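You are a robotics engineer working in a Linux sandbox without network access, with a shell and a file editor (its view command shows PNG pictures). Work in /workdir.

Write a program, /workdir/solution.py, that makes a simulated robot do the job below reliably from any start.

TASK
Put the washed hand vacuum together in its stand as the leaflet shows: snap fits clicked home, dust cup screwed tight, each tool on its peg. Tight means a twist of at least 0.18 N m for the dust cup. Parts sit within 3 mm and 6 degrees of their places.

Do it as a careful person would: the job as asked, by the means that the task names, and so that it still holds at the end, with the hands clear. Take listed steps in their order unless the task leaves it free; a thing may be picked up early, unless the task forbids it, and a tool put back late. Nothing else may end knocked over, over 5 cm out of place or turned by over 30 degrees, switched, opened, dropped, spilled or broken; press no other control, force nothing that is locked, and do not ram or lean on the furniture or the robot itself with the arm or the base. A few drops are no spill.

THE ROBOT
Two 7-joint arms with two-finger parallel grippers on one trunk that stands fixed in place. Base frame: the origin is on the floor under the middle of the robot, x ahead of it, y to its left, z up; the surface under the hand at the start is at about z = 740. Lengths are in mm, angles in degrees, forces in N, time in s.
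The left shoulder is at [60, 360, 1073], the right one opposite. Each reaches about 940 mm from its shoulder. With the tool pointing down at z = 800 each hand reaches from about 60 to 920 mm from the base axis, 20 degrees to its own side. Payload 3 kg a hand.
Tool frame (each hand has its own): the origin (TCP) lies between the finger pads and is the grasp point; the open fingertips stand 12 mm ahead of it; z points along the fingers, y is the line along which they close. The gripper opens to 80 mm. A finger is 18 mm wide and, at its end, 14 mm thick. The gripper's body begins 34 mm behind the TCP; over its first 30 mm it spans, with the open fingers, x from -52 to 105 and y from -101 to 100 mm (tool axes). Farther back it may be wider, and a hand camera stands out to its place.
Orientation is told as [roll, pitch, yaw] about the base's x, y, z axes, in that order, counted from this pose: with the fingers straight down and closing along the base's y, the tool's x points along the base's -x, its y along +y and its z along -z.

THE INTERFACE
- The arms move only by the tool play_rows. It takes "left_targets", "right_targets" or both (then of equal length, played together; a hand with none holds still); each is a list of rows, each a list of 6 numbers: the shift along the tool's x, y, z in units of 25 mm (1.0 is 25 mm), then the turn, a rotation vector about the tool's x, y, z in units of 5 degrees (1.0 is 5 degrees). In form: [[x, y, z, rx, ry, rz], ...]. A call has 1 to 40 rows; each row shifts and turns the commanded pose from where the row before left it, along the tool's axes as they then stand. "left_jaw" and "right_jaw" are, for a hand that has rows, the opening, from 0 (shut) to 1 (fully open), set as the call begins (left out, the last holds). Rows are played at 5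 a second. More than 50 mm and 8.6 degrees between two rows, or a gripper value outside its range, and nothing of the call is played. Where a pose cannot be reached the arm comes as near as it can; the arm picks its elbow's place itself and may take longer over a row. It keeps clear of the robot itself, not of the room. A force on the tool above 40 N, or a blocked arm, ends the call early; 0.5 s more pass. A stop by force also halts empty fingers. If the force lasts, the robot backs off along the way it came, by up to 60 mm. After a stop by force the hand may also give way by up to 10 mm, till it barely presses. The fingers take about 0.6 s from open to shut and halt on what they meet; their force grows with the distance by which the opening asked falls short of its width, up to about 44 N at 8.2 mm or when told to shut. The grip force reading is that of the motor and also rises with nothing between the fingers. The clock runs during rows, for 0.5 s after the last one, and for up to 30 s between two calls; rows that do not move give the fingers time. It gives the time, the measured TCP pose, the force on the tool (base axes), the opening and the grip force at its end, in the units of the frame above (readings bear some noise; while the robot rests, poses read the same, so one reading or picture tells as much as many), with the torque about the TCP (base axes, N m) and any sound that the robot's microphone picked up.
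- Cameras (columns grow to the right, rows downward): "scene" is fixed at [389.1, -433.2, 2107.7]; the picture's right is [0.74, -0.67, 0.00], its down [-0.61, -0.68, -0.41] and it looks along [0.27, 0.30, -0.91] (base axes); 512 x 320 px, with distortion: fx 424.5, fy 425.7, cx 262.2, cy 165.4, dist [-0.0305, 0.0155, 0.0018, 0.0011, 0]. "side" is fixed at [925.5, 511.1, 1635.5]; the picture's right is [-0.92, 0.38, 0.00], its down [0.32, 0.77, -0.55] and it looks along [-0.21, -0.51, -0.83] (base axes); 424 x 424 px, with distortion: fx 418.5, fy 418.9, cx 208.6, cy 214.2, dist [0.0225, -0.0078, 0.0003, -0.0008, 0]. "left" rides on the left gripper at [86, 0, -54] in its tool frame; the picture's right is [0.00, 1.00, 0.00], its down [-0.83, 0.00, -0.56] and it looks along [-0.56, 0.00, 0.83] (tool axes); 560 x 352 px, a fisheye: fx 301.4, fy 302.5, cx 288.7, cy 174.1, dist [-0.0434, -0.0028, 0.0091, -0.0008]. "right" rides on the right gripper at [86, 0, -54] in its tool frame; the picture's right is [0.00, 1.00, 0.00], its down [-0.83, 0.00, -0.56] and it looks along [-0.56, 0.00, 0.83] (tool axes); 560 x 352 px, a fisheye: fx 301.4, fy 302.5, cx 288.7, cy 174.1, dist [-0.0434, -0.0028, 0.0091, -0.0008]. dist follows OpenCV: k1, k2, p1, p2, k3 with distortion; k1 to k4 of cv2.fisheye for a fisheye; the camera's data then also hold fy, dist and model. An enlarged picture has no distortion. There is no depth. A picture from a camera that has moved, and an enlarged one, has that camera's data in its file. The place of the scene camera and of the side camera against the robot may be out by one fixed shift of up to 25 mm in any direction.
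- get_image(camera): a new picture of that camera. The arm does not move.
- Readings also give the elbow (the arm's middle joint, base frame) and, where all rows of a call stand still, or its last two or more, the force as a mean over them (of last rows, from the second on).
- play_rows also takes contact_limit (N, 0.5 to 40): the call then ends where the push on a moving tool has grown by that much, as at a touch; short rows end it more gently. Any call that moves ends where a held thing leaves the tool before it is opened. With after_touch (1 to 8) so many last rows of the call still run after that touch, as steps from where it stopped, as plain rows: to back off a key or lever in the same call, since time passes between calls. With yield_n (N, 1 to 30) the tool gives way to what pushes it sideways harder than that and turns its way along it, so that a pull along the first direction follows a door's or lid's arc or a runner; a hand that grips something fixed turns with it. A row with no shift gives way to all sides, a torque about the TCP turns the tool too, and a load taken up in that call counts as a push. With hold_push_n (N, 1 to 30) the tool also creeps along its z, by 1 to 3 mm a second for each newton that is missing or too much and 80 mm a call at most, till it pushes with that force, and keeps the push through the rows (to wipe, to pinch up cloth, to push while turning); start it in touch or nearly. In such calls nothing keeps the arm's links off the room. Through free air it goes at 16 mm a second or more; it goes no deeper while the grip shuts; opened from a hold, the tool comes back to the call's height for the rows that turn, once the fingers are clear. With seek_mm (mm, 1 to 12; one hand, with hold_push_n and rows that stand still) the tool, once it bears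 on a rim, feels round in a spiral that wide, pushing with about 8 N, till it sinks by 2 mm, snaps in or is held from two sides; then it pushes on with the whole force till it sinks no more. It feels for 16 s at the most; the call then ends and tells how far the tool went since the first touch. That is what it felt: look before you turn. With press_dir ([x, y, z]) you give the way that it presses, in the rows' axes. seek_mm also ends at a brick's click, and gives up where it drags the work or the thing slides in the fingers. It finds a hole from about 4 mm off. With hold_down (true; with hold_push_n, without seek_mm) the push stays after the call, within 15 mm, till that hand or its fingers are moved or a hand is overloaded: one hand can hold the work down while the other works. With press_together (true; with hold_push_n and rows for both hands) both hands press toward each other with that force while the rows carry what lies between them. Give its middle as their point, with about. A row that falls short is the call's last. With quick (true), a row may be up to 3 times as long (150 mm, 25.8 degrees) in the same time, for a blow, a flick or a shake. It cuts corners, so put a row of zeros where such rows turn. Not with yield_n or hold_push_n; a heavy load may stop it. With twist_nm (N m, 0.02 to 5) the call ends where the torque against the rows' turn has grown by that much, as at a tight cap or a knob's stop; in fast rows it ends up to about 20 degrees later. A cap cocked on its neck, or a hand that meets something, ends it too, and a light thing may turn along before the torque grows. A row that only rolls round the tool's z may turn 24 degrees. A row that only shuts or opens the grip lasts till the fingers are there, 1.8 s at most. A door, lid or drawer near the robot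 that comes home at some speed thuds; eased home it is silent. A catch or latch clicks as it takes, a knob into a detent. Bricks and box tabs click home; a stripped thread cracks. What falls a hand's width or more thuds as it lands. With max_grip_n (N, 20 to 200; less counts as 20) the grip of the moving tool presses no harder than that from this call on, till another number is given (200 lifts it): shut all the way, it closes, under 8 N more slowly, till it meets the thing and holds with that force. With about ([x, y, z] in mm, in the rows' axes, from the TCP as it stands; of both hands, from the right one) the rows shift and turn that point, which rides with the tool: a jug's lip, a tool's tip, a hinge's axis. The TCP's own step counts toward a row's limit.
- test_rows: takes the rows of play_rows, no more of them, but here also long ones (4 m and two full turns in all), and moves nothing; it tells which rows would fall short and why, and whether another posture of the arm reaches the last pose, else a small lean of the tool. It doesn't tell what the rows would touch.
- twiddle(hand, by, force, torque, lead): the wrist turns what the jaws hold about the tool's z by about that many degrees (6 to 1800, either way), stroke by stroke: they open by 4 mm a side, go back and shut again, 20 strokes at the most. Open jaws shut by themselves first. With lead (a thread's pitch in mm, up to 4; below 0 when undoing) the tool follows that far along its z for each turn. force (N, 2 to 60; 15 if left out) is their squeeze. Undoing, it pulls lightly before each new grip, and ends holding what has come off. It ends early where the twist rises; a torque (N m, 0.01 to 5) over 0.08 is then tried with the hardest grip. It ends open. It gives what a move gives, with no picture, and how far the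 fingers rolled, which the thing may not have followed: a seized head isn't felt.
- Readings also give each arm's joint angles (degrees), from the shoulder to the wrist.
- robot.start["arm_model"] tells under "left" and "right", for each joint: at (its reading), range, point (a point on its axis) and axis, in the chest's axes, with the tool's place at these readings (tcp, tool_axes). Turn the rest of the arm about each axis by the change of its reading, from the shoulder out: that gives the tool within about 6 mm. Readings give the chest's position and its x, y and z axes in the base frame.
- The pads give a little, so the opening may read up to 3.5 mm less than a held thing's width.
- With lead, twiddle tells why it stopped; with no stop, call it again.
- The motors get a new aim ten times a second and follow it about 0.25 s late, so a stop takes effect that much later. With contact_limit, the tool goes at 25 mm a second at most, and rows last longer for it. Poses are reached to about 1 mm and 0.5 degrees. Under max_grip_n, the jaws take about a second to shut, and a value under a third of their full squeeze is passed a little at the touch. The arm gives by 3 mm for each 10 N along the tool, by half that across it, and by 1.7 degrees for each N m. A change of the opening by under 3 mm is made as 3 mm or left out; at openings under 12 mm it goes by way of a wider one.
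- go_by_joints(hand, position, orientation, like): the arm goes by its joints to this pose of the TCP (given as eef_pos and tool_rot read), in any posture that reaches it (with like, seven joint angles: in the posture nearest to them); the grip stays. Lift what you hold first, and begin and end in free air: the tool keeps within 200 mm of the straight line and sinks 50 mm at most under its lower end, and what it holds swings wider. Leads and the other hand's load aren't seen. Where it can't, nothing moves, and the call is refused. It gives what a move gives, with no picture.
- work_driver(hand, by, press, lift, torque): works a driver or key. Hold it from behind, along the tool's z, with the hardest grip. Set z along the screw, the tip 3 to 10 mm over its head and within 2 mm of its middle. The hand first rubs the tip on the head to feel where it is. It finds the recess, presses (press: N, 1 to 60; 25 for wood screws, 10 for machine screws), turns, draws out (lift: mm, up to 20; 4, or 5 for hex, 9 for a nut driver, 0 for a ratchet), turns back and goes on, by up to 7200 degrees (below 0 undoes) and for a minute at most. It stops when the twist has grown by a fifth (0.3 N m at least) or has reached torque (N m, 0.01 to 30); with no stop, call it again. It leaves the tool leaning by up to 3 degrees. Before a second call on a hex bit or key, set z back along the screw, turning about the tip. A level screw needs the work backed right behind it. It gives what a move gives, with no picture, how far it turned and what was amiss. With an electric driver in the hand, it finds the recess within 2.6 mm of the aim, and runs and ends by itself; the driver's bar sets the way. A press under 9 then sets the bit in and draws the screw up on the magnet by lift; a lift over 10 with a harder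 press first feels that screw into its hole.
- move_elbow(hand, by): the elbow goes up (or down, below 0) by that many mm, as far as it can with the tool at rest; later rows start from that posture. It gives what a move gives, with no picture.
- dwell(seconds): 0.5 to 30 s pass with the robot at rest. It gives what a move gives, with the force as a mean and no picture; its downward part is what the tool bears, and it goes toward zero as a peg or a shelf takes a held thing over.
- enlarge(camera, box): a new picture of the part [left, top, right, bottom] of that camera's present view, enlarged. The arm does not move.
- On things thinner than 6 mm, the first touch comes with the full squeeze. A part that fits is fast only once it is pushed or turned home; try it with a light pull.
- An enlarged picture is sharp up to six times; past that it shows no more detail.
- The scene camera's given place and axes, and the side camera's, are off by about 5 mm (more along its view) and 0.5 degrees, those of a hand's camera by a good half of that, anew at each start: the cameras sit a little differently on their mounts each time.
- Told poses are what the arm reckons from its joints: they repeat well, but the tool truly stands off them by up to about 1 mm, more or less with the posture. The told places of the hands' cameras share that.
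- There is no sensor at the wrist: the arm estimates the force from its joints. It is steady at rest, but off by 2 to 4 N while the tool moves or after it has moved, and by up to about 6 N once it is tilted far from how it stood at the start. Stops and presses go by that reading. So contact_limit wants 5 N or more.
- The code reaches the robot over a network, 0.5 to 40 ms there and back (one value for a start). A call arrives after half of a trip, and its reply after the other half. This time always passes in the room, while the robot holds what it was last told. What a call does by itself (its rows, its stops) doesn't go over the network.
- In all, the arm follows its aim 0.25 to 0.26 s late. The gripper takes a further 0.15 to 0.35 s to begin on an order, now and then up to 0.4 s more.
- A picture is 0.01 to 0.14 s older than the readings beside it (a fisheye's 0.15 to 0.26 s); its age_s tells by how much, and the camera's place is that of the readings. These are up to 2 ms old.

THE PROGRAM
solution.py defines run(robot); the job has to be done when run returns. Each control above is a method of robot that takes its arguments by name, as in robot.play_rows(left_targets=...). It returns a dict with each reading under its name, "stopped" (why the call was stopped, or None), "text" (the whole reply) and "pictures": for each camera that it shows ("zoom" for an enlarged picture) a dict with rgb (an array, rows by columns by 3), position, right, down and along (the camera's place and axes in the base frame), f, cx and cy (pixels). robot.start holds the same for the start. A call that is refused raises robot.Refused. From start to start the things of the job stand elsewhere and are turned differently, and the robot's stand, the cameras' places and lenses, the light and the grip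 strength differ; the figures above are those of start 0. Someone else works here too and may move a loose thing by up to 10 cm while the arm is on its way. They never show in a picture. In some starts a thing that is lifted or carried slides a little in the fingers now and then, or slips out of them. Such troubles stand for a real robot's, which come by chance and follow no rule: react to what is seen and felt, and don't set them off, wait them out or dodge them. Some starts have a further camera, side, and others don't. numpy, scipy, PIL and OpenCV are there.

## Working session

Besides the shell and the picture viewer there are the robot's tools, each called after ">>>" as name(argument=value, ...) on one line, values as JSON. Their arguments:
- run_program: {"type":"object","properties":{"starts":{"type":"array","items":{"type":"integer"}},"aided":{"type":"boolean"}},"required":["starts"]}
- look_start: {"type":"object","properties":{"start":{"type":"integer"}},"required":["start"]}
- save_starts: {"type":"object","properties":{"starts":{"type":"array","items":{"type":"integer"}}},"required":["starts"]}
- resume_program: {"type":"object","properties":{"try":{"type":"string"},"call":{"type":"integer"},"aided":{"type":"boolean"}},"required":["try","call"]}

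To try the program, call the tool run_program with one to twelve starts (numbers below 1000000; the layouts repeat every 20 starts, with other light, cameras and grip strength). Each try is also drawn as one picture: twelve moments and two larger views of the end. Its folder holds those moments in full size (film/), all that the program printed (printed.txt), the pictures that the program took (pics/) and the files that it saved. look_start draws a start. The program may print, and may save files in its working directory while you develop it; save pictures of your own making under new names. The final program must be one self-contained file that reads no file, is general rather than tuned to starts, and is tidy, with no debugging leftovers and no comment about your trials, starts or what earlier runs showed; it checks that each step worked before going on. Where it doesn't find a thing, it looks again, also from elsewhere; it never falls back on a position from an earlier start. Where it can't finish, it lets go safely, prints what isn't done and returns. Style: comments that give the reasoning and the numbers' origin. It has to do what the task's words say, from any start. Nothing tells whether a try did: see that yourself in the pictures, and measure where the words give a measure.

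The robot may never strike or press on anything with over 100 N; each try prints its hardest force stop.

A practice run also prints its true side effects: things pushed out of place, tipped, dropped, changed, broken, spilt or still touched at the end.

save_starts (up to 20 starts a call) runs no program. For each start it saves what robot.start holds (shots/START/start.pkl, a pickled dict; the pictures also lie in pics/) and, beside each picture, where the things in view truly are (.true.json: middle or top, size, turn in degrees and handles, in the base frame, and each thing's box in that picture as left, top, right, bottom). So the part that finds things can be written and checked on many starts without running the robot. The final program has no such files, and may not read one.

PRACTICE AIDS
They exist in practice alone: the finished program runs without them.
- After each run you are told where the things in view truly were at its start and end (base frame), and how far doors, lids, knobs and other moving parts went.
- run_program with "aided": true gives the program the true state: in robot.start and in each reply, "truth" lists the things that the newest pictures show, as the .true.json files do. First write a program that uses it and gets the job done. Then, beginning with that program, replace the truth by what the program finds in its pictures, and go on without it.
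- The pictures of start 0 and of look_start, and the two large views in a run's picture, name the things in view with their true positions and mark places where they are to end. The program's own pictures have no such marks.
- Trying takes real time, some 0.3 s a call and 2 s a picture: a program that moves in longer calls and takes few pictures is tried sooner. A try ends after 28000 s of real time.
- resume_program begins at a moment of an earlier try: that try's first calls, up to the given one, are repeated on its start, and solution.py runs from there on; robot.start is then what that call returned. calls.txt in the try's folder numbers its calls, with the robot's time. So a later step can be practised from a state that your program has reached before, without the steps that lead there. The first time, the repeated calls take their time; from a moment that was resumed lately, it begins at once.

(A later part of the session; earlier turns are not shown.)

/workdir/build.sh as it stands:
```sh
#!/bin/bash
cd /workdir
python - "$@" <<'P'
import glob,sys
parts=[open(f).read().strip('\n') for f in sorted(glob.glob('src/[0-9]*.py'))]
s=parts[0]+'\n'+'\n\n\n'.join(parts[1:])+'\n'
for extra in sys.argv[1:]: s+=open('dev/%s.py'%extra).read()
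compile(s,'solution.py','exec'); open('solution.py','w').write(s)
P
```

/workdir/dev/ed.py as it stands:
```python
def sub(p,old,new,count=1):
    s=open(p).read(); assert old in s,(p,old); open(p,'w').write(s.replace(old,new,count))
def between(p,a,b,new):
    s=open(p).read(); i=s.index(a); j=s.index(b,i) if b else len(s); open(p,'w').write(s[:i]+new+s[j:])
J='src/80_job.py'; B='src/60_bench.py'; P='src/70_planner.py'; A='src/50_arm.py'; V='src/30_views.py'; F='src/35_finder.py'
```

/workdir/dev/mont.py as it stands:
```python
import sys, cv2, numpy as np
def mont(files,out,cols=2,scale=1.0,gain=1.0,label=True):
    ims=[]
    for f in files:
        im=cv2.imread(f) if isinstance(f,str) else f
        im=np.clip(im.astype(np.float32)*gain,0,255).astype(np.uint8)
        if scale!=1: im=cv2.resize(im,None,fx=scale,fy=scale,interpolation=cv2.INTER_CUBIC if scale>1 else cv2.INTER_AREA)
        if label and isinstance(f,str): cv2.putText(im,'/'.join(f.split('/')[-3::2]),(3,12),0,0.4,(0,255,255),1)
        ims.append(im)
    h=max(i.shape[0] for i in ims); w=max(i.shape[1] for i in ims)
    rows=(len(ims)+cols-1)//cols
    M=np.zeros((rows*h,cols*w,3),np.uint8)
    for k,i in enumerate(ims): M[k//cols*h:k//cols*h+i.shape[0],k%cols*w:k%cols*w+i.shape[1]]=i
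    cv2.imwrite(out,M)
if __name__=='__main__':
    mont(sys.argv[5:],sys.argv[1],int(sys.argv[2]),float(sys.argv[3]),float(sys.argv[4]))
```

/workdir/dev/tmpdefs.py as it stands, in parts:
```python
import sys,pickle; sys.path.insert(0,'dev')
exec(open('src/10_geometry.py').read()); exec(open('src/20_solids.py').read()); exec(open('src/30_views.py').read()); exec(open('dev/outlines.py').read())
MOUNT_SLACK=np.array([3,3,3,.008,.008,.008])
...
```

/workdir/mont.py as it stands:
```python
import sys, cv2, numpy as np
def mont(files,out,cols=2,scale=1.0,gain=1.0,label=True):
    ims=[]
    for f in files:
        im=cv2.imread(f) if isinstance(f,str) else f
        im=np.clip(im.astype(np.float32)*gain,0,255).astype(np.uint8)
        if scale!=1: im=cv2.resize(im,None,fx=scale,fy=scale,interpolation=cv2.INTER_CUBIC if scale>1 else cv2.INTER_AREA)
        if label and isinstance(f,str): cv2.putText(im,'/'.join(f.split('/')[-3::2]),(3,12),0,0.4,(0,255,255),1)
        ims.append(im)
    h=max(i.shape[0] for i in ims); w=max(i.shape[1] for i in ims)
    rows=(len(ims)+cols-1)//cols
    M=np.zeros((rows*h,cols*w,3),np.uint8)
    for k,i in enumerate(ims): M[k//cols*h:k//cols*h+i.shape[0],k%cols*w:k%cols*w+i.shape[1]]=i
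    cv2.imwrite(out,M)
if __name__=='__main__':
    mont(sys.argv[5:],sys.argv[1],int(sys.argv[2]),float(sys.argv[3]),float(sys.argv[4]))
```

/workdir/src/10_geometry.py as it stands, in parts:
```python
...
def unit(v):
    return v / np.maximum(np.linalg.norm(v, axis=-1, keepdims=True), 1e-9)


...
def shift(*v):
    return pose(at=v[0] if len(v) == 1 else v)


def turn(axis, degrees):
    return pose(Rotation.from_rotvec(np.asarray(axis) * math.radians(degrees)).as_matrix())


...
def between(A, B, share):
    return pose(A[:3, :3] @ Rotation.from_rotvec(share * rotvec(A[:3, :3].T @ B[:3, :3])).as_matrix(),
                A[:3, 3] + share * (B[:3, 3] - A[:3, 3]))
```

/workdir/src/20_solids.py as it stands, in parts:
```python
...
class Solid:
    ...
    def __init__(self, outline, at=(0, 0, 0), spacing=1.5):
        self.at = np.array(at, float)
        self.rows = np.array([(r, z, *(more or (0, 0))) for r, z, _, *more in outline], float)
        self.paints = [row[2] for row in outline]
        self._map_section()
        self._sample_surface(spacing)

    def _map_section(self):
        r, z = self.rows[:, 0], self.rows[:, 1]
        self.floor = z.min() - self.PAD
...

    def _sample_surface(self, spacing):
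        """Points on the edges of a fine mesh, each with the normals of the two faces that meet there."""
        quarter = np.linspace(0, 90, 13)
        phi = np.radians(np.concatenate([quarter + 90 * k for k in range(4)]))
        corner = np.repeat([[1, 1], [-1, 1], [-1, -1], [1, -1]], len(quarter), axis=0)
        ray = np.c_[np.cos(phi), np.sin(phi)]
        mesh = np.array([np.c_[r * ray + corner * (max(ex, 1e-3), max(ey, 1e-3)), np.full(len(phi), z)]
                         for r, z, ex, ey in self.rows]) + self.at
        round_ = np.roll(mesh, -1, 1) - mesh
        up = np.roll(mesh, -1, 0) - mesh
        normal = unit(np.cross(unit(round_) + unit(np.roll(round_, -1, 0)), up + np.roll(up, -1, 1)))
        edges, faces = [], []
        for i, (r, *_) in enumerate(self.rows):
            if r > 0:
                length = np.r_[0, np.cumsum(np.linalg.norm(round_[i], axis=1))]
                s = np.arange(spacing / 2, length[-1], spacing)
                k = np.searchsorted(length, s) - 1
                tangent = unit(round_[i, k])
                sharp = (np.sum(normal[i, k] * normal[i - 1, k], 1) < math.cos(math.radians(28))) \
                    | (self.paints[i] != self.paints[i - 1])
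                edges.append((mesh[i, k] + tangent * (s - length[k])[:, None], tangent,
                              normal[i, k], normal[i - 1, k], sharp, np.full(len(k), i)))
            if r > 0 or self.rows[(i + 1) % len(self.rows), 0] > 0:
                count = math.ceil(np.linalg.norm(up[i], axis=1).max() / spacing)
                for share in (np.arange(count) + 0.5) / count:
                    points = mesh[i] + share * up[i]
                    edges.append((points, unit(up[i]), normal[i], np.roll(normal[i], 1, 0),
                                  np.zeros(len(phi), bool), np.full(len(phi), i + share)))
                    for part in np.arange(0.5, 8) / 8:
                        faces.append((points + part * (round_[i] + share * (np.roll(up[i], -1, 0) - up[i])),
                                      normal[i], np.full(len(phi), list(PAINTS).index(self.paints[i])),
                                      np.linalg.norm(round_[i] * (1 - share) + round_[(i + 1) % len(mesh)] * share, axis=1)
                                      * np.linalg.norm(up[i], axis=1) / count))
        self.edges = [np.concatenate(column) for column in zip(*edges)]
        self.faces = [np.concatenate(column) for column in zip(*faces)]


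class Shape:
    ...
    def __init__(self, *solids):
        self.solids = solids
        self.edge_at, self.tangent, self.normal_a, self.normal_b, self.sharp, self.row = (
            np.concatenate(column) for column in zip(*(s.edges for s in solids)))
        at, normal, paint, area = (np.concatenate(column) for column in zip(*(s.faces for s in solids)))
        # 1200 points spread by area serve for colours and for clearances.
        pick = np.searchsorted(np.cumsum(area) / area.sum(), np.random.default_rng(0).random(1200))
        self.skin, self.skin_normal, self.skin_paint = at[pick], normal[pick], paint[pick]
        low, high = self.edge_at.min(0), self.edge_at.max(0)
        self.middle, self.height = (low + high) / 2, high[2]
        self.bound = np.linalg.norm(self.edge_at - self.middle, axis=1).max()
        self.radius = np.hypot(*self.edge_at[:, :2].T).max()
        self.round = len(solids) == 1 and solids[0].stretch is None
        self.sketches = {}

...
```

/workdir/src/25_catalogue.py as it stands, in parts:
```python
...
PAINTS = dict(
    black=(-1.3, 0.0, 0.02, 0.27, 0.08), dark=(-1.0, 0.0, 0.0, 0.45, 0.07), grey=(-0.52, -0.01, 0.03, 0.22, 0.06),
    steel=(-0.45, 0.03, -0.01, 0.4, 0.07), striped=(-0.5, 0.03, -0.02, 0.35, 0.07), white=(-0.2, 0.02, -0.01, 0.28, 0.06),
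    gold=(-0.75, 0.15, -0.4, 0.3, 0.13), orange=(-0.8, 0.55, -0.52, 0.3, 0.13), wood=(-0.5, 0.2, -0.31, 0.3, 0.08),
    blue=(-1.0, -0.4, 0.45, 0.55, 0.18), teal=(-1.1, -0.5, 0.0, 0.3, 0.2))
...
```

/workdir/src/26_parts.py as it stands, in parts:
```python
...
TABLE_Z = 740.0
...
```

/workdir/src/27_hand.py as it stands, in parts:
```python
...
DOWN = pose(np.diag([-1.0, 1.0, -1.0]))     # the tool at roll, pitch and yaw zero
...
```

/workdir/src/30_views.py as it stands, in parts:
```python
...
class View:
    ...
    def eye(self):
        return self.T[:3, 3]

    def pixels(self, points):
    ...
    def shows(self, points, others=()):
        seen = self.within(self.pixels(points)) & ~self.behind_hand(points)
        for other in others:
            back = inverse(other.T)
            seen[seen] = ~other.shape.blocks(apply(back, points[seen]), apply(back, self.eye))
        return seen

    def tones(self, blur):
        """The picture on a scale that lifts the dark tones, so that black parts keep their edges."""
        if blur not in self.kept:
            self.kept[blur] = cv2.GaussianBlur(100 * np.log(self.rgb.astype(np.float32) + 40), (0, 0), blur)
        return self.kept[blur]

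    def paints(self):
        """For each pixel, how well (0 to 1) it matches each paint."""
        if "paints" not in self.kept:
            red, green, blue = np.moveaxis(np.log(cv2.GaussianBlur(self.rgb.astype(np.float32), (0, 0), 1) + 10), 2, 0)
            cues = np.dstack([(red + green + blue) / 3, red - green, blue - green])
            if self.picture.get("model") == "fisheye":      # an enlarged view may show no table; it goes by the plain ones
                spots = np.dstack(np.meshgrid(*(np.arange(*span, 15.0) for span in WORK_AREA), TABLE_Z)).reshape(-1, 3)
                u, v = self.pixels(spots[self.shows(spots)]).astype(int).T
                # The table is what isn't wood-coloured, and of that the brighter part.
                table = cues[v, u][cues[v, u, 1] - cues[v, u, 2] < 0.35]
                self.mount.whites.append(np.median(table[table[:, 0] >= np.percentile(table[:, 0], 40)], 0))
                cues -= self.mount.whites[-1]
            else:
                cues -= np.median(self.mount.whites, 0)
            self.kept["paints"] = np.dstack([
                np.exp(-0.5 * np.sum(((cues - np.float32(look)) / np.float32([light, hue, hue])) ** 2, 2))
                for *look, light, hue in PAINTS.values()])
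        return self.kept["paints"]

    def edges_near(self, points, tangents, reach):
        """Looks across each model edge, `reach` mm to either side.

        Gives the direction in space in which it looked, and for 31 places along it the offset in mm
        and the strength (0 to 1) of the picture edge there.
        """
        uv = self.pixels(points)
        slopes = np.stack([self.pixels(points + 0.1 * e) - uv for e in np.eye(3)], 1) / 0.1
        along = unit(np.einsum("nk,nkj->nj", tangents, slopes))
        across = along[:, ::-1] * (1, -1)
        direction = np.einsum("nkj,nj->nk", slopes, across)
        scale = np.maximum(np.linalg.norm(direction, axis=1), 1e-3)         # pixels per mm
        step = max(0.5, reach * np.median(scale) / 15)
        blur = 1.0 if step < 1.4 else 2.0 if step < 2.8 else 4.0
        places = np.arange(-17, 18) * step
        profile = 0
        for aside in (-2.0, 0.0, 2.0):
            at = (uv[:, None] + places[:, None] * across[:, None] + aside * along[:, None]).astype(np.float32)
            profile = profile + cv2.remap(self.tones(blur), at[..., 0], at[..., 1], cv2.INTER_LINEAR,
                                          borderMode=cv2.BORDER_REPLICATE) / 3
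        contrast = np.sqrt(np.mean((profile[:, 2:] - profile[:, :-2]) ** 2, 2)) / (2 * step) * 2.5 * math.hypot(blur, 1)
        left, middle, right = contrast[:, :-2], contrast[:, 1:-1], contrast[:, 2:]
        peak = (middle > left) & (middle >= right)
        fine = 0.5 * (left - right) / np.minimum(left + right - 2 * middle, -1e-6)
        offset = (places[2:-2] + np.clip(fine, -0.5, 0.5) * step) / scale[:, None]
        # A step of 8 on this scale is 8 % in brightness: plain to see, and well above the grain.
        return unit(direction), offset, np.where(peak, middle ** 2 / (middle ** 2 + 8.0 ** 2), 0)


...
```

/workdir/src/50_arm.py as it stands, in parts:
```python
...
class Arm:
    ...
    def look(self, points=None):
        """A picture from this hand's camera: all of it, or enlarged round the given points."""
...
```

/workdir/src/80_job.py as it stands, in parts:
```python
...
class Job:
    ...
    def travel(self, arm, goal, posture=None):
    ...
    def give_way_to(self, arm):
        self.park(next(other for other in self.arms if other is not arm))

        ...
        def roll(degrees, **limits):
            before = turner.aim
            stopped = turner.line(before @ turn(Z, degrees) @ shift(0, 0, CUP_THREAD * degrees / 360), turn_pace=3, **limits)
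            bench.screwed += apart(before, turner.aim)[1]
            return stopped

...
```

```bash
cd /workdir; for s in 43 59 56 44; do echo == $s; ls -la --time-style=full-iso runs/038_start$s | grep -v fit | head -14; cat runs/038_start$s/printed.txt | tail -5; tail -3 runs/038_start$s/log.txt | cut -c1-200; tail -2 runs/038_start$s/calls.txt | cut -c1-200; done; dmesg 2>/dev/null | tail -20; free -m
```

```text
== 43
total 1552
drwxr-xr-x  4 agent agent    4096 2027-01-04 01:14:29.731791775 +0000 .
drwxr-xr-x 89 agent agent    4096 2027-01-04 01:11:36.327785437 +0000 ..
-rw-r--r--  1 agent agent    1098 1970-01-01 00:00:00.000000000 +0000 calls.txt
drwxr-xr-x  2 agent agent    4096 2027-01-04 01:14:29.099791752 +0000 film
-rw-r--r--  1 agent agent 1449498 1970-01-01 00:00:00.000000000 +0000 film.png
-rw-r--r--  1 agent agent    3852 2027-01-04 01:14:14.431791216 +0000 log.txt
drwxr-xr-x  2 agent agent    4096 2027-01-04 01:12:21.365767970 +0000 pics
-rw-r--r--  1 agent agent       0 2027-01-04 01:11:21.498694839 +0000 printed.txt
-rw-r--r--  1 agent agent  113542 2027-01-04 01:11:21.167471108 +0000 solution.py
50 go_b r n0 [580.1, -350.3, 1020.3] [0.3, 0.0, -0.1] F [0.8, 0.3, 0.8] Tz -0.01 w 79.9 0.1  [10.0, -0.0, -9.0, -0.0, 0.0, -0.0, -0.0]
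51 play r n3 [580.3, -350.0, 1020.2] [0.3, 0.0, -0.2] F [0.9, 0.4, 0.9] Tz -0.01 w 79.9 0.2 
>> search cpu 17
51 61.3 s play_rows
52 61.3 s get_image
== 59
total 1460
drwxr-xr-x  4 agent agent    4096 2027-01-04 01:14:16.859791304 +0000 .
drwxr-xr-x 89 agent agent    4096 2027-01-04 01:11:36.327785437 +0000 ..
-rw-r--r--  1 agent agent    1073 1970-01-01 00:00:00.000000000 +0000 calls.txt
drwxr-xr-x  2 agent agent    4096 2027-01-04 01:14:16.191791280 +0000 film
-rw-r--r--  1 agent agent 1353664 1970-01-01 00:00:00.000000000 +0000 film.png
-rw-r--r--  1 agent agent    3826 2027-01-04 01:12:36.771787646 +0000 log.txt
drwxr-xr-x  2 agent agent    4096 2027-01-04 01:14:09.995791054 +0000 pics
-rw-r--r--  1 agent agent       0 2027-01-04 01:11:06.806652304 +0000 printed.txt
-rw-r--r--  1 agent agent  113542 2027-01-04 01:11:06.504581272 +0000 solution.py
49 go_b r n0 [580.3, -349.8, 1020.6] [0.0, 0.1, -0.1] F [0.8, 1.1, -0.7] Tz 0.15 w 79.9 0.0  [9.0, 0.0, -9.0, -0.0, -0.0, 0.0, 0.0]
50 play r n3 [580.3, -349.8, 1020.4] [0.0, 0.1, 0.1] F [0.6, 1.3, -0.8] Tz 0.16 w 79.9 0.0 
>> search cpu 11
50 61.0 s play_rows
51 61.1 s get_image
== 56
total 1456
drwxr-xr-x  4 agent agent    4096 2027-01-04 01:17:06.087797490 +0000 .
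drwxr-xr-x 89 agent agent    4096 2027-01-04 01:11:36.327785437 +0000 ..
-rw-r--r--  1 agent agent    1097 1970-01-01 00:00:00.000000000 +0000 calls.txt
drwxr-xr-x  2 agent agent    4096 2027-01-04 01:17:05.503797468 +0000 film
-rw-r--r--  1 agent agent 1347674 1970-01-01 00:00:00.000000000 +0000 film.png
-rw-r--r--  1 agent agent    3871 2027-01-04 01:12:36.567787639 +0000 log.txt
drwxr-xr-x  2 agent agent    4096 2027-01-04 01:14:09.995791054 +0000 pics
-rw-r--r--  1 agent agent       0 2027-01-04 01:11:06.523846231 +0000 printed.txt
-rw-r--r--  1 agent agent  113542 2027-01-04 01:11:06.222186849 +0000 solution.py
50 go_b r n0 [579.5, -350.1, 1019.6] [0.1, 0.0, 0.1] F [0.7, -0.4, -0.4] Tz -0.06 w 80.0 0.0  [9.0, -0.0, -9.0, 0.0, -0.0, -0.0, 0.0]
51 play r n3 [579.7, -349.9, 1019.7] [0.0, 0.0, -0.1] F [0.7, -0.5, -0.7] Tz -0.05 w 80.0 0.1 
>> search cpu 11
51 62.8 s play_rows
52 62.9 s get_image
== 44
total 77268
drwxr-xr-x  4 agent agent   12288 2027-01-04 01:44:31.099857613 +0000 .
drwxr-xr-x 89 agent agent    4096 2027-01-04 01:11:36.327785437 +0000 ..
-rw-r--r--  1 agent agent   12149 1970-01-01 00:00:00.000000000 +0000 calls.txt
drwxr-xr-x  2 agent agent    4096 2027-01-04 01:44:31.015857610 +0000 film
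-rw-r--r--  1 agent agent 1282842 1970-01-01 00:00:00.000000000 +0000 film.png
-rw-r--r--  1 agent agent   69168 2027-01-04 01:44:01.199856521 +0000 log.txt
drwxr-xr-x  2 agent agent   12288 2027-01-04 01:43:52.195856192 +0000 pics
-rw-r--r--  1 agent agent      28 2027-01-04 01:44:01.199856521 +0000 printed.txt
-rw-r--r--  1 agent agent  113542 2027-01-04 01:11:06.386310399 +0000 solution.py
-rw-r--r--  1 agent agent    3413 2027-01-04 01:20:25.939391767 +0000 state0104.pkl
-rw-r--r--  1 agent agent    3416 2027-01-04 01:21:25.006015477 +0000 state0129.pkl
-rw-r--r--  1 agent agent    3427 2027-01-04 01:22:31.345129893 +0000 state0160.pkl
-rw-r--r--  1 agent agent    3429 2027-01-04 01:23:22.795063916 +0000 state0186.pkl
The vacuum is put together.
547 go_b r n0 [545.5, -366.0, 1085.1] [-3.0, 0.4, 10.5] F [3.0, 1.7, -1.4] Tz -0.08 w 30.4 0.0 
548 go_b r n0 [419.7, -419.9, 1059.8] [0.1, -0.2, -0.1] F [1.9, 0.2, 0.9] Tz -0.08 w 30.4 0.0 
549 play r n3 [419.9, -419.7, 1060.5] [0.0, -0.1, 0.0] F [1.8, -0.1, 0.5] Tz -0.09 w 30.4 0.0 
548 1036.4 s go_by_joints
549 1037.7 s play_rows
               total        used        free      shared  buff/cache   available
Mem:            3984         366        3053          13         802        3618
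Swap:              0           0           0
```

```bash
cd /workdir && cat src/35_finder.py src/10_geometry.py
```

```text
# ======================================================================================
# Finding things anywhere on the table
# ======================================================================================

class Plan:
    """A view redrawn as if its camera looked straight down.

    In such a picture, moving a thing over the table shifts each of its points in proportion, so a
    whole grid of places can be tried at once. Its layers hold the evidence (below zero: against) for
    edges in 8 directions and for each paint; where the view shows nothing they are zero.
    """
    HALF = 420      # mm round the spot under the camera; farther out the view is too slanted

    def __init__(self, view, step):
        self.view, self.eye, self.cell = view, view.eye, step / 3
        marks = np.arange(-self.HALF, self.HALF, self.cell)
        self.size = len(marks)
        spots = np.stack(np.broadcast_arrays(self.eye[0] + marks[:, None], self.eye[1] + marks, TABLE_Z), -1)
        uv = view.pixels(spots).astype(np.float32)
        shown = view.shows(spots[::3, ::3].reshape(-1, 3)).reshape(spots[::3, ::3].shape[:2])
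        shown = cv2.erode(cv2.resize(shown.astype(np.uint8), uv.shape[:2]), np.ones((5, 5)), borderValue=0)
        tones = cv2.remap(view.tones(1.0 if self.cell < 2 else 2.0), uv, None, cv2.INTER_LINEAR)
        dx, dy = np.gradient(tones, axis=(0, 1))
        xx, xy, yy = ((a * b).mean(2) for a, b in ((dx, dx), (dx, dy), (dy, dy)))
        # Strong edges saturate, and a step counts for less where there are steps all round it.
        level = xx + yy + cv2.GaussianBlur(xx + yy, (0, 0), 3) / 2 + 1.5 ** 2
        layers = []
        for direction in np.arange(8) * np.pi / 8:      # of the edge; the step runs across it
            across = (yy - xx) * math.cos(2 * direction) - 2 * xy * math.sin(2 * direction)
            match = np.maximum(across, 0) ** 3 / (xx + yy + 1e-3) ** 2 / level
            layers.append(1.5 * cv2.GaussianBlur(cv2.dilate(match, np.ones((3, 3))), (0, 0), 0.8) - 0.45)
        paints = cv2.remap(view.paints(), uv, None, cv2.INTER_NEAREST)
        layers += list(np.moveaxis(np.sqrt(paints), 2, 0) - 0.55)
        self.layers = (np.array(layers) * (100 * shown)).astype(np.int8).ravel()

    def evidence(self, shape, T, offsets):
        """How well the shape fits at T, moved by each of the offsets in x (rows) and in y (columns)."""
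        edges, skin = shape.sketch(apply(inverse(T), self.eye) - shape.middle)
        sight = apply(T, np.concatenate([shape.edge_at[edges], shape.skin[skin]])) - self.eye
        tangent = shape.tangent[edges] @ T[:3, :3].T
        along = tangent[:, :2] - sight[:len(edges), :2] * (tangent[:, 2] / sight[:len(edges), 2])[:, None]
        layer = np.concatenate([np.round(np.arctan2(along[:, 1], along[:, 0]) * 8 / np.pi).astype(int) % 8,
                                8 + shape.skin_paint[skin]])
        zoom = ((TABLE_Z - self.eye[2]) / self.cell / sight[:, 2])[:, None, None]
        index = np.clip((sight[:, :2, None] + offsets) * zoom + self.HALF / self.cell + 0.5, 0, self.size - 1).astype(np.int32)
        rows = (layer[:, None].astype(np.int32) * self.size + index[:, 0]) * self.size
        return self.layers.take(rows[:, :, None] + index[:, 1, None, :]).sum(0, dtype=np.int32) / (100 * len(layer))


def surface_under(spots, supports):
    """Height of the table, of a tray's floor or of the stand's plate under these spots."""
    height = np.full(spots.shape[:-1], TABLE_Z, float)
    for support in supports:
        inside = support.distance(np.concatenate([spots[..., :2], np.full((*height.shape, 1), TABLE_Z + 3)], -1)) < 0
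        height[inside] = TABLE_Z + FLOORS[support.name]
    return height


def all_headings(shape, rests, step):
    """The rests at headings so close that the thing's ends are never out by much more than `step`."""
    poses = []
    for rest in rests:
        upright = abs(rest[2, 2]) > 0.999
        reach = shape.radius if upright else shape.bound
        count = 1 if upright and shape.round else 2 * math.ceil(math.pi * reach / (2.6 * step))
        poses += [turn(Z, 360 * k / count) @ rest for k in range(count)]
    return poses


def in_work_area(spots):
    low, high = np.transpose(WORK_AREA)
    return np.all((spots[..., :2] > low) & (spots[..., :2] < high), -1)


def candidates(name, poses, plans, count, supports=(), possible=in_work_area):
    """The likeliest places of a thing, from trying each of the poses on a grid over the table."""
    shape, step = SHAPES[name], 3 * plans[0].cell
    offsets = step * (np.arange(18) - 8.5)
    found = []
    for x, y in itertools.product(*(np.arange(low + 9 * step, high + 9 * step, 18 * step) for low, high in IN_REACH)):
        middle = np.array([x, y, TABLE_Z + 30.0])
        near = [p for p in plans if np.hypot(*(middle - p.eye)[:2]) < Plan.HALF - 80
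                and p.view.within(p.view.pixels(middle), -30)]
        spots = np.dstack(np.broadcast_arrays(x + offsets[:, None], y + offsets))
        floor = surface_under(spots, supports)
        allowed = possible(np.dstack([spots, floor]))
        levels = [(z, allowed & (floor == z)) for z in np.unique(floor[allowed])]
        if name == "ring":
            levels += [(z + BOSS_SEAT, there) for z, there in levels]
        for (z, there), T in itertools.product(levels if near else (), poses):
            score = sum(p.evidence(shape, shift(x, y, z) @ T, offsets) for p in near) / math.sqrt(len(near)) - 9 * ~there
            best = np.unravel_index(np.argmax(score), score.shape)
            found.append((score[best], Thing(name, shift(*spots[best], z) @ T)))
    kept = []
    for _, thing in sorted(found, key=lambda item: -item[0]):
        if all(np.linalg.norm(thing.centre - k.centre) > 4 * step or apart(thing.T, k.T)[1] > 50 for k in kept):
            kept.append(thing)
        if len(kept) == count:
            break
    return kept


def best_views(thing, views, count=4):
    """The nearest views that show the thing."""
    showing = [v for v in views if v.shows(thing.skin[:40]).mean() > (0.6 if thing.name in PARTS else 0.2)
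               and np.linalg.norm(v.eye - thing.centre) < SIGHT + thing.shape.bound]
    return sorted(showing, key=lambda v: np.linalg.norm(v.eye - thing.centre))[:count]


def colour_match(thing, views, others):
    matches = [np.zeros(1)]
    for view in views:
        index = thing.shape.skin_seen_from(apply(inverse(thing.T), view.eye))[:80]
        index = index[view.shows(apply(thing.T, thing.shape.skin[index]), [o for o in others if o is not thing])]
        u, v = np.round(view.pixels(apply(thing.T, thing.shape.skin[index]))).astype(int).T
        matches.append(np.sqrt(view.paints()[v, u, thing.shape.skin_paint[index]]))
    return np.concatenate(matches).mean()


def plausible(thing, view, others):
    """A factor (0 to 1) on the share of edges that a close view bears out.

    The parts are alike in outline but not in colour: the right one matches by 0.2 even in the hand's
    shadow, a wrong one by about half of that. And a few edges prove nothing.
    """
    return min(colour_match(thing, [view], others) / 0.2, 1) * min(len(visible_edges(thing, view, others)) / 80, 1)


def wrong_end(thing, view):
    """The filter's two ends differ only in the hole. Tells whether the one in view belies the pose."""
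    foot_in_view = apply(inverse(thing.T), view.eye)[2] < thing.shape.middle[2]
    rim = np.array([(math.cos(a), math.sin(a), 0) for a in np.arange(48) * np.pi / 24])
    points = apply(thing.T, 7 * rim + (0, 0, 0 if foot_in_view else thing.shape.height))
    _, offset, strength = view.edges_near(points, np.cross(Z, rim) @ thing.T[:3, :3].T, 1.5)
    hole = np.max(strength * (np.abs(offset) < 1.5), 1).mean() > 0.4      # an open end gives 0.6 or more, a shut one 0.2 at most
    return hole != foot_in_view


def resting_slack(thing, mm):
    """What may be unknown about a thing that rests on something: mostly its place and its heading."""
    if abs(thing.axis[2]) < 0.99:
        return mm, mm, mm ** 2 / 6 + 0.1, 2, 2, 3 * mm       # it may lie across a rim
    return mm, mm, 0.2, 0.1, 0.1, 0.01 if thing.shape.round else 120 * mm / max(thing.shape.radius, 20)
import copy
import functools
import itertools
import math
from collections import Counter, defaultdict, namedtuple

import cv2
import numpy as np
from scipy.ndimage import maximum_filter, minimum_filter
from scipy.spatial.transform import Rotation

# ======================================================================================
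# Poses: 4 x 4 matrices, lengths in mm, angles in degrees
# ======================================================================================

X, Y, Z = np.eye(3)


def unit(v):
    return v / np.maximum(np.linalg.norm(v, axis=-1, keepdims=True), 1e-9)


def pose(axes=np.eye(3), at=(0, 0, 0)):
    T = np.eye(4)
    T[:3, :3], T[:3, 3] = axes, at
    return T


def shift(*v):
    return pose(at=v[0] if len(v) == 1 else v)


def turn(axis, degrees):
    return pose(Rotation.from_rotvec(np.asarray(axis) * math.radians(degrees)).as_matrix())


def inverse(T):
    return pose(T[:3, :3].T, -T[:3, :3].T @ T[:3, 3])


def apply(T, points):
    return points @ T[:3, :3].T + T[:3, 3]


def about(T, centre):
    """The motion T, its turn taken round `centre`."""
    return shift(centre) @ T @ shift(-np.asarray(centre))


def nudge(step):
    """A small motion from six numbers: a shift in mm, then a rotation vector in radians."""
    return pose(Rotation.from_rotvec(step[3:]).as_matrix(), step[:3])


def rotvec(axes):
    return Rotation.from_matrix(axes).as_rotvec()


def angle(a, b):
    return math.degrees(math.acos(np.clip(unit(a) @ unit(b), -1, 1)))


def swing(a, b):
    """The shortest turn that takes direction a to direction b."""
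    return turn(unit(np.cross(a, b)), angle(a, b))


def heading(v):
    return math.degrees(math.atan2(v[1], v[0]))


def apart(A, B):
    """Distance and angle between two poses."""
    return (np.linalg.norm(A[:3, 3] - B[:3, 3]),
            math.degrees(np.linalg.norm(rotvec(A[:3, :3].T @ B[:3, :3]))))


def between(A, B, share):
    return pose(A[:3, :3] @ Rotation.from_rotvec(share * rotvec(A[:3, :3].T @ B[:3, :3])).as_matrix(),
                A[:3, 3] + share * (B[:3, 3] - A[:3, 3]))
```

```bash
cd /workdir && cat > /tmp/e.py <<'E'
exec(open('dev/ed.py').read())
S='src/20_solids.py'
sub(S,'''        self.at = np.array(at, float)
''','''        self.at, self.spacing = np.array(at, float), spacing
''')
sub(S,'''        self._map_section()
        self._sample_surface(spacing)

    def _map_section(self):
''','')
sub(S,'''    def _sample_surface(self, spacing):
        """Points on the edges of a fine mesh, each with the normals of the two faces that meet there."""
        quarter = np.linspace(0, 90, 13)
''','''    def surface(self):
        """Samples a fine mesh. Gives two lists of batches of points.

        On its edges: place, tangent, the normals of the two faces that meet there, and whether that is a
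        crease or a change of paint. On its faces: place, normal, paint and area.
        """
        spacing, quarter = self.spacing, np.linspace(0, 90, 13)
''')
sub(S,'''                edges.append((mesh[i, k] + tangent * (s - length[k])[:, None], tangent,
                              normal[i, k], normal[i - 1, k], sharp, np.full(len(k), i)))
''','''                edges.append((mesh[i, k] + tangent * (s - length[k])[:, None], tangent, normal[i, k], normal[i - 1, k], sharp))
''')
sub(S,'''                    edges.append((points, unit(up[i]), normal[i], np.roll(normal[i], 1, 0),
                                  np.zeros(len(phi), bool), np.full(len(phi), i + share)))
''','''                    edges.append((points, unit(up[i]), normal[i], np.roll(normal[i], 1, 0), np.zeros(len(phi), bool)))
''')
sub(S,'''        self.edges = [np.concatenate(column) for column in zip(*edges)]
        self.faces = [np.concatenate(column) for column in zip(*faces)]
''','''        return edges, faces
''')
sub(S,'''        self.edge_at, self.tangent, self.normal_a, self.normal_b, self.sharp, self.row = (
            np.concatenate(column) for column in zip(*(s.edges for s in solids)))
        at, normal, paint, area = (np.concatenate(column) for column in zip(*(s.faces for s in solids)))
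''','''        edges, faces = (itertools.chain(*batches) for batches in zip(*(solid.surface() for solid in solids)))
        self.edge_at, self.tangent, self.normal_a, self.normal_b, self.sharp = map(np.concatenate, zip(*edges))
        at, normal, paint, area = map(np.concatenate, zip(*faces))
''')
sub(V,'''        """The picture on a scale that lifts the dark tones, so that black parts keep their edges."""
        if blur not in self.kept:
            self.kept[blur] = cv2.GaussianBlur(100 * np.log(self.rgb.astype(np.float32) + 40), (0, 0), blur)
        return self.kept[blur]
''','''        """The picture at these places, on a scale that lifts the dark tones, so that black parts keep their edges."""
        if blur not in self.kept:
            self.kept[blur] = cv2.GaussianBlur(1e4 * np.log(self.rgb.astype(np.float32) + 40), (0, 0), blur).astype(np.uint16)
        return cv2.remap(self.kept[blur], uv.astype(np.float32), None, cv2.INTER_LINEAR,
                         borderMode=cv2.BORDER_REPLICATE) / np.float32(100)
''')
sub(V,'def tones(self, blur):','def tones(self, uv, blur):')
sub(V,'''        profile = 0
        for aside in (-2.0, 0.0, 2.0):
            at = (uv[:, None] + places[:, None] * across[:, None] + aside * along[:, None]).astype(np.float32)
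            profile = profile + cv2.remap(self.tones(blur), at[..., 0], at[..., 1], cv2.INTER_LINEAR,
                                          borderMode=cv2.BORDER_REPLICATE) / 3
''','''        line = uv[:, None] + places[:, None] * across[:, None]
        profile = sum(self.tones(line + aside * along[:, None], blur) for aside in (-2, 0, 2)) / 3
''')
sub(V,'''For each pixel, how well (0 to 1) it matches each paint.''','''For each paint, how well (0 to 100) each pixel matches it.''')
sub(V,'''            self.kept["paints"] = np.dstack([
                np.exp(-0.5 * np.sum(((cues - np.float32(look)) / np.float32([light, hue, hue])) ** 2, 2))
                for *look, light, hue in PAINTS.values()])
''','''            misses = (np.sum(((cues - np.float32(look)) / np.float32([light, hue, hue])) ** 2, 2)
                      for *look, light, hue in PAINTS.values())
            self.kept["paints"] = np.array([np.round(100 * np.exp(-miss / 4)).astype(np.int8) for miss in misses])
''')
between(F,'        spots = np.stack(np.broadcast_arrays(self.eye[0]','    def evidence','''        spots = np.dstack(np.broadcast_arrays(self.eye[0] + marks[:, None], self.eye[1] + marks, TABLE_Z)).astype(np.float32)
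        uv = view.pixels(spots).astype(np.float32)
        shown = view.shows(spots[::3, ::3].reshape(-1, 3)).reshape(spots[::3, ::3].shape[:2])
        shown = cv2.erode(cv2.resize(shown.astype(np.uint8), uv.shape[:2]), np.ones((5, 5)), borderValue=0)
        dx, dy = np.gradient(view.tones(uv, 1.0 if self.cell < 2 else 2.0), axis=(0, 1))
        xx, xy, yy = ((a * b).mean(2) for a, b in ((dx, dx), (dx, dy), (dy, dy)))
        # Strong edges saturate, and a step counts for less where there are steps all round it.
        level = xx + yy + cv2.GaussianBlur(xx + yy, (0, 0), 3) / 2 + 1.5 ** 2
        self.layers = np.zeros((8 + len(PAINTS), self.size, self.size), np.int8)
        for k, direction in enumerate(np.arange(8) * np.pi / 8):      # of the edge; the step runs across it
            across = (yy - xx) * math.cos(2 * direction) - 2 * xy * math.sin(2 * direction)
            match = np.maximum(across, 0) ** 3 / (xx + yy + 1e-3) ** 2 / level
            self.layers[k] = 150 * cv2.GaussianBlur(cv2.dilate(match, np.ones((3, 3))), (0, 0), 0.8) - 45
        for k, paint in enumerate(view.paints(), 8):
            self.layers[k] = cv2.remap(paint, uv, None, cv2.INTER_NEAREST) - 55
        self.layers *= shown > 0

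''')
sub(F,'matches.append(np.sqrt(view.paints()[v, u, thing.shape.skin_paint[index]]))','matches.append(view.paints()[thing.shape.skin_paint[index], v, u] / 100)')
G='src/10_geometry.py'
sub(G,'maximum_filter, minimum_filter','minimum_filter')
between(G,'def swing','def heading','')
E
python /tmp/e.py; grep -n "\.row\b\|swing\|maximum_filter\|\.tones(\|\.paints()" src/*.py; export OMP_NUM_THREADS=1 OPENBLAS_NUM_THREADS=1; python dev/mem.py
```

```text
src/30_views.py:140:        profile = sum(self.tones(line + aside * along[:, None], blur) for aside in (-2, 0, 2)) / 3
src/35_finder.py:22:        dx, dy = np.gradient(view.tones(uv, 1.0 if self.cell < 2 else 2.0), axis=(0, 1))
src/35_finder.py:31:        for k, paint in enumerate(view.paints(), 8):
src/35_finder.py:115:        matches.append(view.paints()[thing.shape.skin_paint[index], v, u] / 100)
src/70_planner.py:83:        # The hand arrives above all loose parts, and with room to spare for the swing of a move by the joints.
bare           rss 11 anon 4 peak 11 cpu 0.0
imports        rss 78 anon 36 peak 78 cpu 0.3
shapes         rss 107 anon 63 peak 114 cpu 0.8
views          rss 112 anon 66 peak 112 cpu 0.9
supports       rss 189 anon 139 peak 191 cpu 8.5
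calib          rss 185 anon 135 peak 215 cpu 9.7
['mattress', 'filter', 'tube', 'foam', 'cone', 'motor', 'strainer', 'battery', 'cup']
parts          rss 187 anon 137 peak 301 cpu 35.1
calib2         rss 231 anon 181 peak 281 cpu 37.2
{'stand': [777.8, -28.24, 762.99], 'first tray': [788.58, -344.69, 744.98], 'second tray': [749.56, 289.35, 745.0], 'leaflet': [1017.99, -38.79, 869.25], 'ring': [745.92, 239.16, 760.82], 'brush': [690.01, -427.5, 771.96], 'crevice': [685.78, -296.28, 788.42], 'mattress': [796.94, -284.03, 775.47], 'filter': [801.29, 222.66, 757.62], 'tube': [777.63, -353.5, 796.0], 'foam': [655.98, 355.06, 764.45], 'cone': [872.61, -396.67, 765.06], 'motor': [735.21, 357.38, 770.53], 'strainer': [651.15, 284.76, 768.4], 'battery': [839.36, 331.95, 779.69], 'cup': [875.12, -296.61, 782.06], 'boss': [745.97, 239.25, 754.32]}
move           rss 231 anon 181 peak 231 cpu 37.8
path           rss 231 anon 181 peak 231 cpu 37.8
viewpoint      rss 231 anon 181 peak 231 cpu 38.0
```

```bash
cd /workdir && ls v | head -60; ls runs | head -8; ls runs/001_start0/pics runs/002_start0/pics 2>/dev/null | grep png | head -60
```

```text
a.png
b.png
002_start0
003_start0
004_start0
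004_start5
005_start9
006_start9
007_start9
008_start17
```

```bash
cd /workdir && ls runs/002_start0 runs/003_start0 | head -40; ls pics | head; grep -l -i leaflet runs/*/fit*.jpg 2>/dev/null | head -2; cat shots/0/pics/*scene.true.json | head -60
```

```text
runs/002_start0:
calls.txt
film.png
printed.txt
solution.py

runs/003_start0:
calls.txt
film.png
printed.txt
solution.py
{"time_s": 0.0, "things": [{"name": "battery pack", "centre": [825.0, 358.0, 780.0], "size": [49.0, 49.0, 68.0], "yaw": 67.0, "tilt": 0, "foot_top_z": [746.0, 814.0], "box": [198, 90, 213, 110]}, {"name": "sealing ring", "centre": [761.0, 222.0, 760.0], "size": [49.0, 49.0, 5.0], "yaw": -84.0, "tilt": 0, "foot_top_z": [758.0, 763.0], "box": [209, 131, 223, 143]}, {"name": "foam sleeve", "centre": [666.0, 312.0, 764.0], "size": [33.0, 33.0, 36.0], "yaw": -84.0, "tilt": 0, "foot_top_z": [746.0, 782.0], "box": [174, 129, 185, 142]}, {"name": "mesh strainer", "centre": [664.0, 200.0, 768.0], "size": [39.0, 39.0, 45.0], "yaw": -160.0, "tilt": 0, "foot_top_z": [746.0, 791.0], "box": [192, 149, 205, 165]}, {"name": "extension tube", "centre": [819.0, -249.0, 796.0], "size": [25.0, 25.0, 100.0], "yaw": -167.0, "tilt": 0, "foot_top_z": [746.0, 846.0], "box": [317, 210, 328, 226]}, {"name": "crevice nozzle", "centre": [785.0, -319.0, 788.0], "size": [25.0, 25.0, 85.0], "yaw": -13.0, "tilt": 0, "foot_top_z": [746.0, 831.0], "box": [324, 235, 335, 248]}, {"name": "dusting brush", "centre": [717.0, -256.0, 772.0], "size": [33.0, 33.0, 52.0], "yaw": 91.0, "tilt": 0, "foot_top_z": [746.0, 798.0]}, {"name": "mattress nozzle", "centre": [891.0, -448.0, 769.0], "size": [25.0, 55.0, 58.0], "yaw": -29.0, "tilt": 0, "foot_top_z": [740.0, 798.0], "box": [376, 240, 389, 257]}, {"name": "motor unit", "centre": [728.0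, 305.0, 770.0], "size": [49.0, 49.0, 82.0], "yaw": 150.0, "tilt": 90, "foot_top_z": [746.0, 795.0], "box": [182, 117, 207, 133]}, {"name": "pleated filter", "centre": [830.0, 263.0, 758.0], "size": [25.0, 25.0, 40.0], "yaw": -5.0, "tilt": 90, "foot_top_z": [746.0, 771.0], "box": [217, 113, 229, 124]}, {"name": "dust cup", "centre": [846.0, -307.0, 771.0], "size": [49.0, 49.0, 72.0], "yaw": 98.0, "tilt": 90, "foot_top_z": [742.0, 799.0], "box": [329, 214, 353, 240]}, {"name": "nose cone", "centre": [652.0, -302.0, 765.0], "size": [49.0, 49.0, 38.0], "yaw": -91.0, "tilt": 0, "foot_top_z": [746.0, 784.0], "box": [287, 262, 303, 277]}, {"name": "nozzle tray", "centre": [753.0, -330.0, 745.0], "size": [220.0, 270.0, 10.0], "yaw": -90.0, "tilt": 0, "foot_top_z": [740.0, 750.0], "box": [275, 204, 377, 309]}, {"name": "vacuum parts tray", "centre": [756.0, 271.0, 751.0], "size": [220.0, 270.0, 22.0], "yaw": -84.0, "tilt": 0, "foot_top_z": [740.0, 762.0], "box": [160, 91, 252, 174]}, {"name": "vacuum stand", "centre": [778.0, -30.0, 763.0], "size": [280.0, 120.0, 46.0], "yaw": -90.0, "tilt": 0, "foot_top_z": [740.0, 786.0], "box": [229, 148, 306, 213]}]}
```

```bash
cd /workdir && cat > dev/exp.py <<'E'

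def run(robot):
    job=Job(robot); arm=job.arms[1]
    job.give_way_to(arm)
    job.travel(arm, shift(600,-40,1010)@turn(Z,0)@turn(Y,-25)@DOWN)
    v=arm.look(); cv2.imwrite('leaf0.png',v.rgb[...,::-1])
    p=robot.enlarge(camera='right',box=[90,0,470,260])['pictures']['zoom']; cv2.imwrite('leaf1.png',p['rgb'][...,::-1])
E
./build.sh exp
```

```text
(no output)
```

>>> run_program(starts=[3,17,18], aided=true)

```text
start 3: the program ran to its end; ended at 7 s after 7 calls; force stops 0; side effects: none; picture: runs/039_start3/film.png
truly, at the start (base frame, mm): battery pack middle [839.0, 331.0, 780.0], turned -95.0 degrees; sealing ring middle [746.0, 239.0, 760.0], turned -95.0 degrees; foam sleeve middle [656.0, 354.0, 764.0], turned 43.0 degrees; mesh strainer middle [652.0, 284.0, 768.0], turned 47.0 degrees; extension tube middle [778.0, -355.0, 796.0], turned -86.0 degrees; crevice nozzle middle [686.0, -297.0, 788.0], turned -77.0 degrees; dusting brush middle [690.0, -428.0, 772.0], turned -114.0 degrees; mattress nozzle middle [797.0, -285.0, 775.0], turned -79.0 degrees; motor unit middle [736.0, 356.0, 770.0], turned -178.0 degrees; pleated filter middle [801.0, 222.0, 758.0], turned 27.0 degrees; dust cup middle [875.0, -298.0, 782.0], turned -91.0 degrees; nose cone middle [873.0, -398.0, 765.0], turned -91.0 degrees; vacuum parts tray middle [750.0, 288.0, 751.0], turned -95.0 degrees; nozzle tray middle [789.0, -346.0, 745.0], turned -91.0 degrees; vacuum stand middle [778.0, -30.0, 763.0], turned -90.0 degrees
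truly, at the end (base frame, mm): battery pack middle [839.0, 331.0, 780.0], turned -95.0 degrees; sealing ring middle [746.0, 239.0, 760.0], turned -95.0 degrees; foam sleeve middle [656.0, 354.0, 764.0], turned 43.0 degrees; mesh strainer middle [652.0, 284.0, 768.0], turned 47.0 degrees; extension tube middle [778.0, -355.0, 796.0], turned -86.0 degrees; crevice nozzle middle [686.0, -297.0, 788.0], turned -77.0 degrees; dusting brush middle [690.0, -428.0, 772.0], turned -114.0 degrees; mattress nozzle middle [797.0, -285.0, 775.0], turned -79.0 degrees; motor unit middle [736.0, 356.0, 770.0], turned -178.0 degrees; pleated filter middle [801.0, 222.0, 758.0], turned 27.0 degrees; dust cup middle [875.0, -298.0, 782.0], turned -91.0 degrees; nose cone middle [873.0, -398.0, 765.0], turned -91.0 degrees; vacuum stand middle [778.0, -30.0, 763.0], turned -90.0 degrees; vacuum parts tray middle [750.0, 288.0, 751.0], turned -95.0 degrees; nozzle tray middle [789.0, -346.0, 745.0], turned -91.0 degrees

start 17: the program ran to its end; ended at 8 s after 7 calls; force stops 0; side effects: none; picture: runs/039_start17/film.png
truly, at the start (base frame, mm): battery pack middle [746.0, 303.0, 780.0], turned -152.0 degrees; sealing ring middle [676.0, 173.0, 760.0], turned -86.0 degrees; foam sleeve middle [572.0, 253.0, 764.0], turned -74.0 degrees; mesh strainer middle [573.0, 150.0, 768.0], turned -50.0 degrees; extension tube middle [629.0, -390.0, 796.0], turned -35.0 degrees; crevice nozzle middle [594.0, -331.0, 788.0], turned -157.0 degrees; dusting brush middle [681.0, -471.0, 772.0], turned -155.0 degrees; mattress nozzle middle [551.0, -419.0, 775.0], turned -121.0 degrees; motor unit middle [647.0, 260.0, 770.0], turned -118.0 degrees; pleated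 filter middle [752.0, 230.0, 758.0], turned 179.0 degrees; dust cup middle [738.0, -330.0, 782.0], turned -90.0 degrees; nose cone middle [714.0, -407.0, 765.0], turned -99.0 degrees; vacuum parts tray middle [673.0, 223.0, 751.0], turned -86.0 degrees; nozzle tray middle [653.0, -380.0, 745.0], turned -90.0 degrees; vacuum stand middle [678.0, -80.0, 763.0], turned -90.0 degrees
truly, at the end (base frame, mm): battery pack middle [746.0, 303.0, 780.0], turned -152.0 degrees; sealing ring middle [676.0, 173.0, 760.0], turned -86.0 degrees; foam sleeve middle [572.0, 253.0, 764.0], turned -74.0 degrees; mesh strainer middle [573.0, 150.0, 768.0], turned -50.0 degrees; extension tube middle [629.0, -390.0, 796.0], turned -35.0 degrees; crevice nozzle middle [594.0, -331.0, 788.0], turned -157.0 degrees; dusting brush middle [681.0, -471.0, 772.0], turned -155.0 degrees; mattress nozzle middle [551.0, -419.0, 775.0], turned -121.0 degrees; motor unit middle [647.0, 260.0, 770.0], turned -118.0 degrees; pleated filter middle [752.0, 230.0, 758.0], turned 179.0 degrees; dust cup middle [738.0, -330.0, 782.0], turned -90.0 degrees; nose cone middle [714.0, -407.0, 765.0], turned -99.0 degrees; vacuum stand middle [678.0, -80.0, 763.0], turned -90.0 degrees; vacuum parts tray middle [673.0, 223.0, 751.0], turned -86.0 degrees; vacuum leaflet middle [952.0, -77.0, 873.0], turned -91.0 degrees; nozzle tray middle [653.0, -380.0, 745.0], turned -90.0 degrees

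start 18: the program ran to its end; ended at 7 s after 6 calls; force stops 0; side effects: none; picture: runs/039_start18/film.png
truly, at the start (base frame, mm): battery pack middle [798.0, 293.0, 780.0], turned -98.0 degrees; sealing ring middle [700.0, 205.0, 760.0], turned -98.0 degrees; foam sleeve middle [629.0, 280.0, 764.0], turned 157.0 degrees; mesh strainer middle [616.0, 217.0, 768.0], turned -98.0 degrees; extension tube middle [720.0, -250.0, 796.0], turned 93.0 degrees; crevice nozzle middle [582.0, -231.0, 782.0], turned 22.0 degrees; dusting brush middle [672.0, -420.0, 772.0], turned -74.0 degrees; mattress nozzle middle [635.0, -328.0, 775.0], turned -10.0 degrees; motor unit middle [717.0, 330.0, 770.0], turned 4.0 degrees; pleated filter middle [817.0, 200.0, 758.0], turned 69.0 degrees; dust cup middle [800.0, -270.0, 770.0], turned 88.0 degrees; nose cone middle [813.0, -416.0, 765.0], turned -20.0 degrees; vacuum stand middle [728.0, -30.0, 763.0], turned -90.0 degrees; nozzle tray middle [728.0, -342.0, 745.0], turned -90.0 degrees; vacuum parts tray middle [707.0, 255.0, 751.0], turned -98.0 degrees; vacuum leaflet middle [984.0, -30.0, 873.0], turned -91.0 degrees
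truly, at the end (base frame, mm): battery pack middle [798.0, 293.0, 780.0], turned -98.0 degrees; sealing ring middle [700.0, 205.0, 760.0], turned -98.0 degrees; foam sleeve middle [629.0, 280.0, 764.0], turned 157.0 degrees; mesh strainer middle [616.0, 217.0, 768.0], turned -98.0 degrees; extension tube middle [720.0, -250.0, 796.0], turned 93.0 degrees; crevice nozzle middle [582.0, -231.0, 782.0], turned 22.0 degrees; dusting brush middle [672.0, -420.0, 772.0], turned -74.0 degrees; mattress nozzle middle [635.0, -328.0, 775.0], turned -10.0 degrees; motor unit middle [717.0, 330.0, 770.0], turned 4.0 degrees; pleated filter middle [817.0, 200.0, 758.0], turned 69.0 degrees; dust cup middle [800.0, -270.0, 770.0], turned 88.0 degrees; nose cone middle [813.0, -416.0, 765.0], turned -20.0 degrees; vacuum stand middle [728.0, -30.0, 763.0], turned -90.0 degrees; vacuum parts tray middle [707.0, 255.0, 751.0], turned -98.0 degrees; vacuum leaflet middle [984.0, -30.0, 873.0], turned -91.0 degrees; nozzle tray middle [728.0, -342.0, 745.0], turned -90.0 degrees
```

```bash
cd /workdir && ./build.sh && python dev/mont.py v/a.png 2 0.9 1.0 runs/039_start3/leaf1.png runs/039_start17/leaf1.png runs/039_start18/leaf1.png runs/039_start18/leaf0.png; python -c "
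import cv2; print(cv2.imread('/workdir/v/a.png').shape)"
```

```text
(1008, 1008, 3)
```

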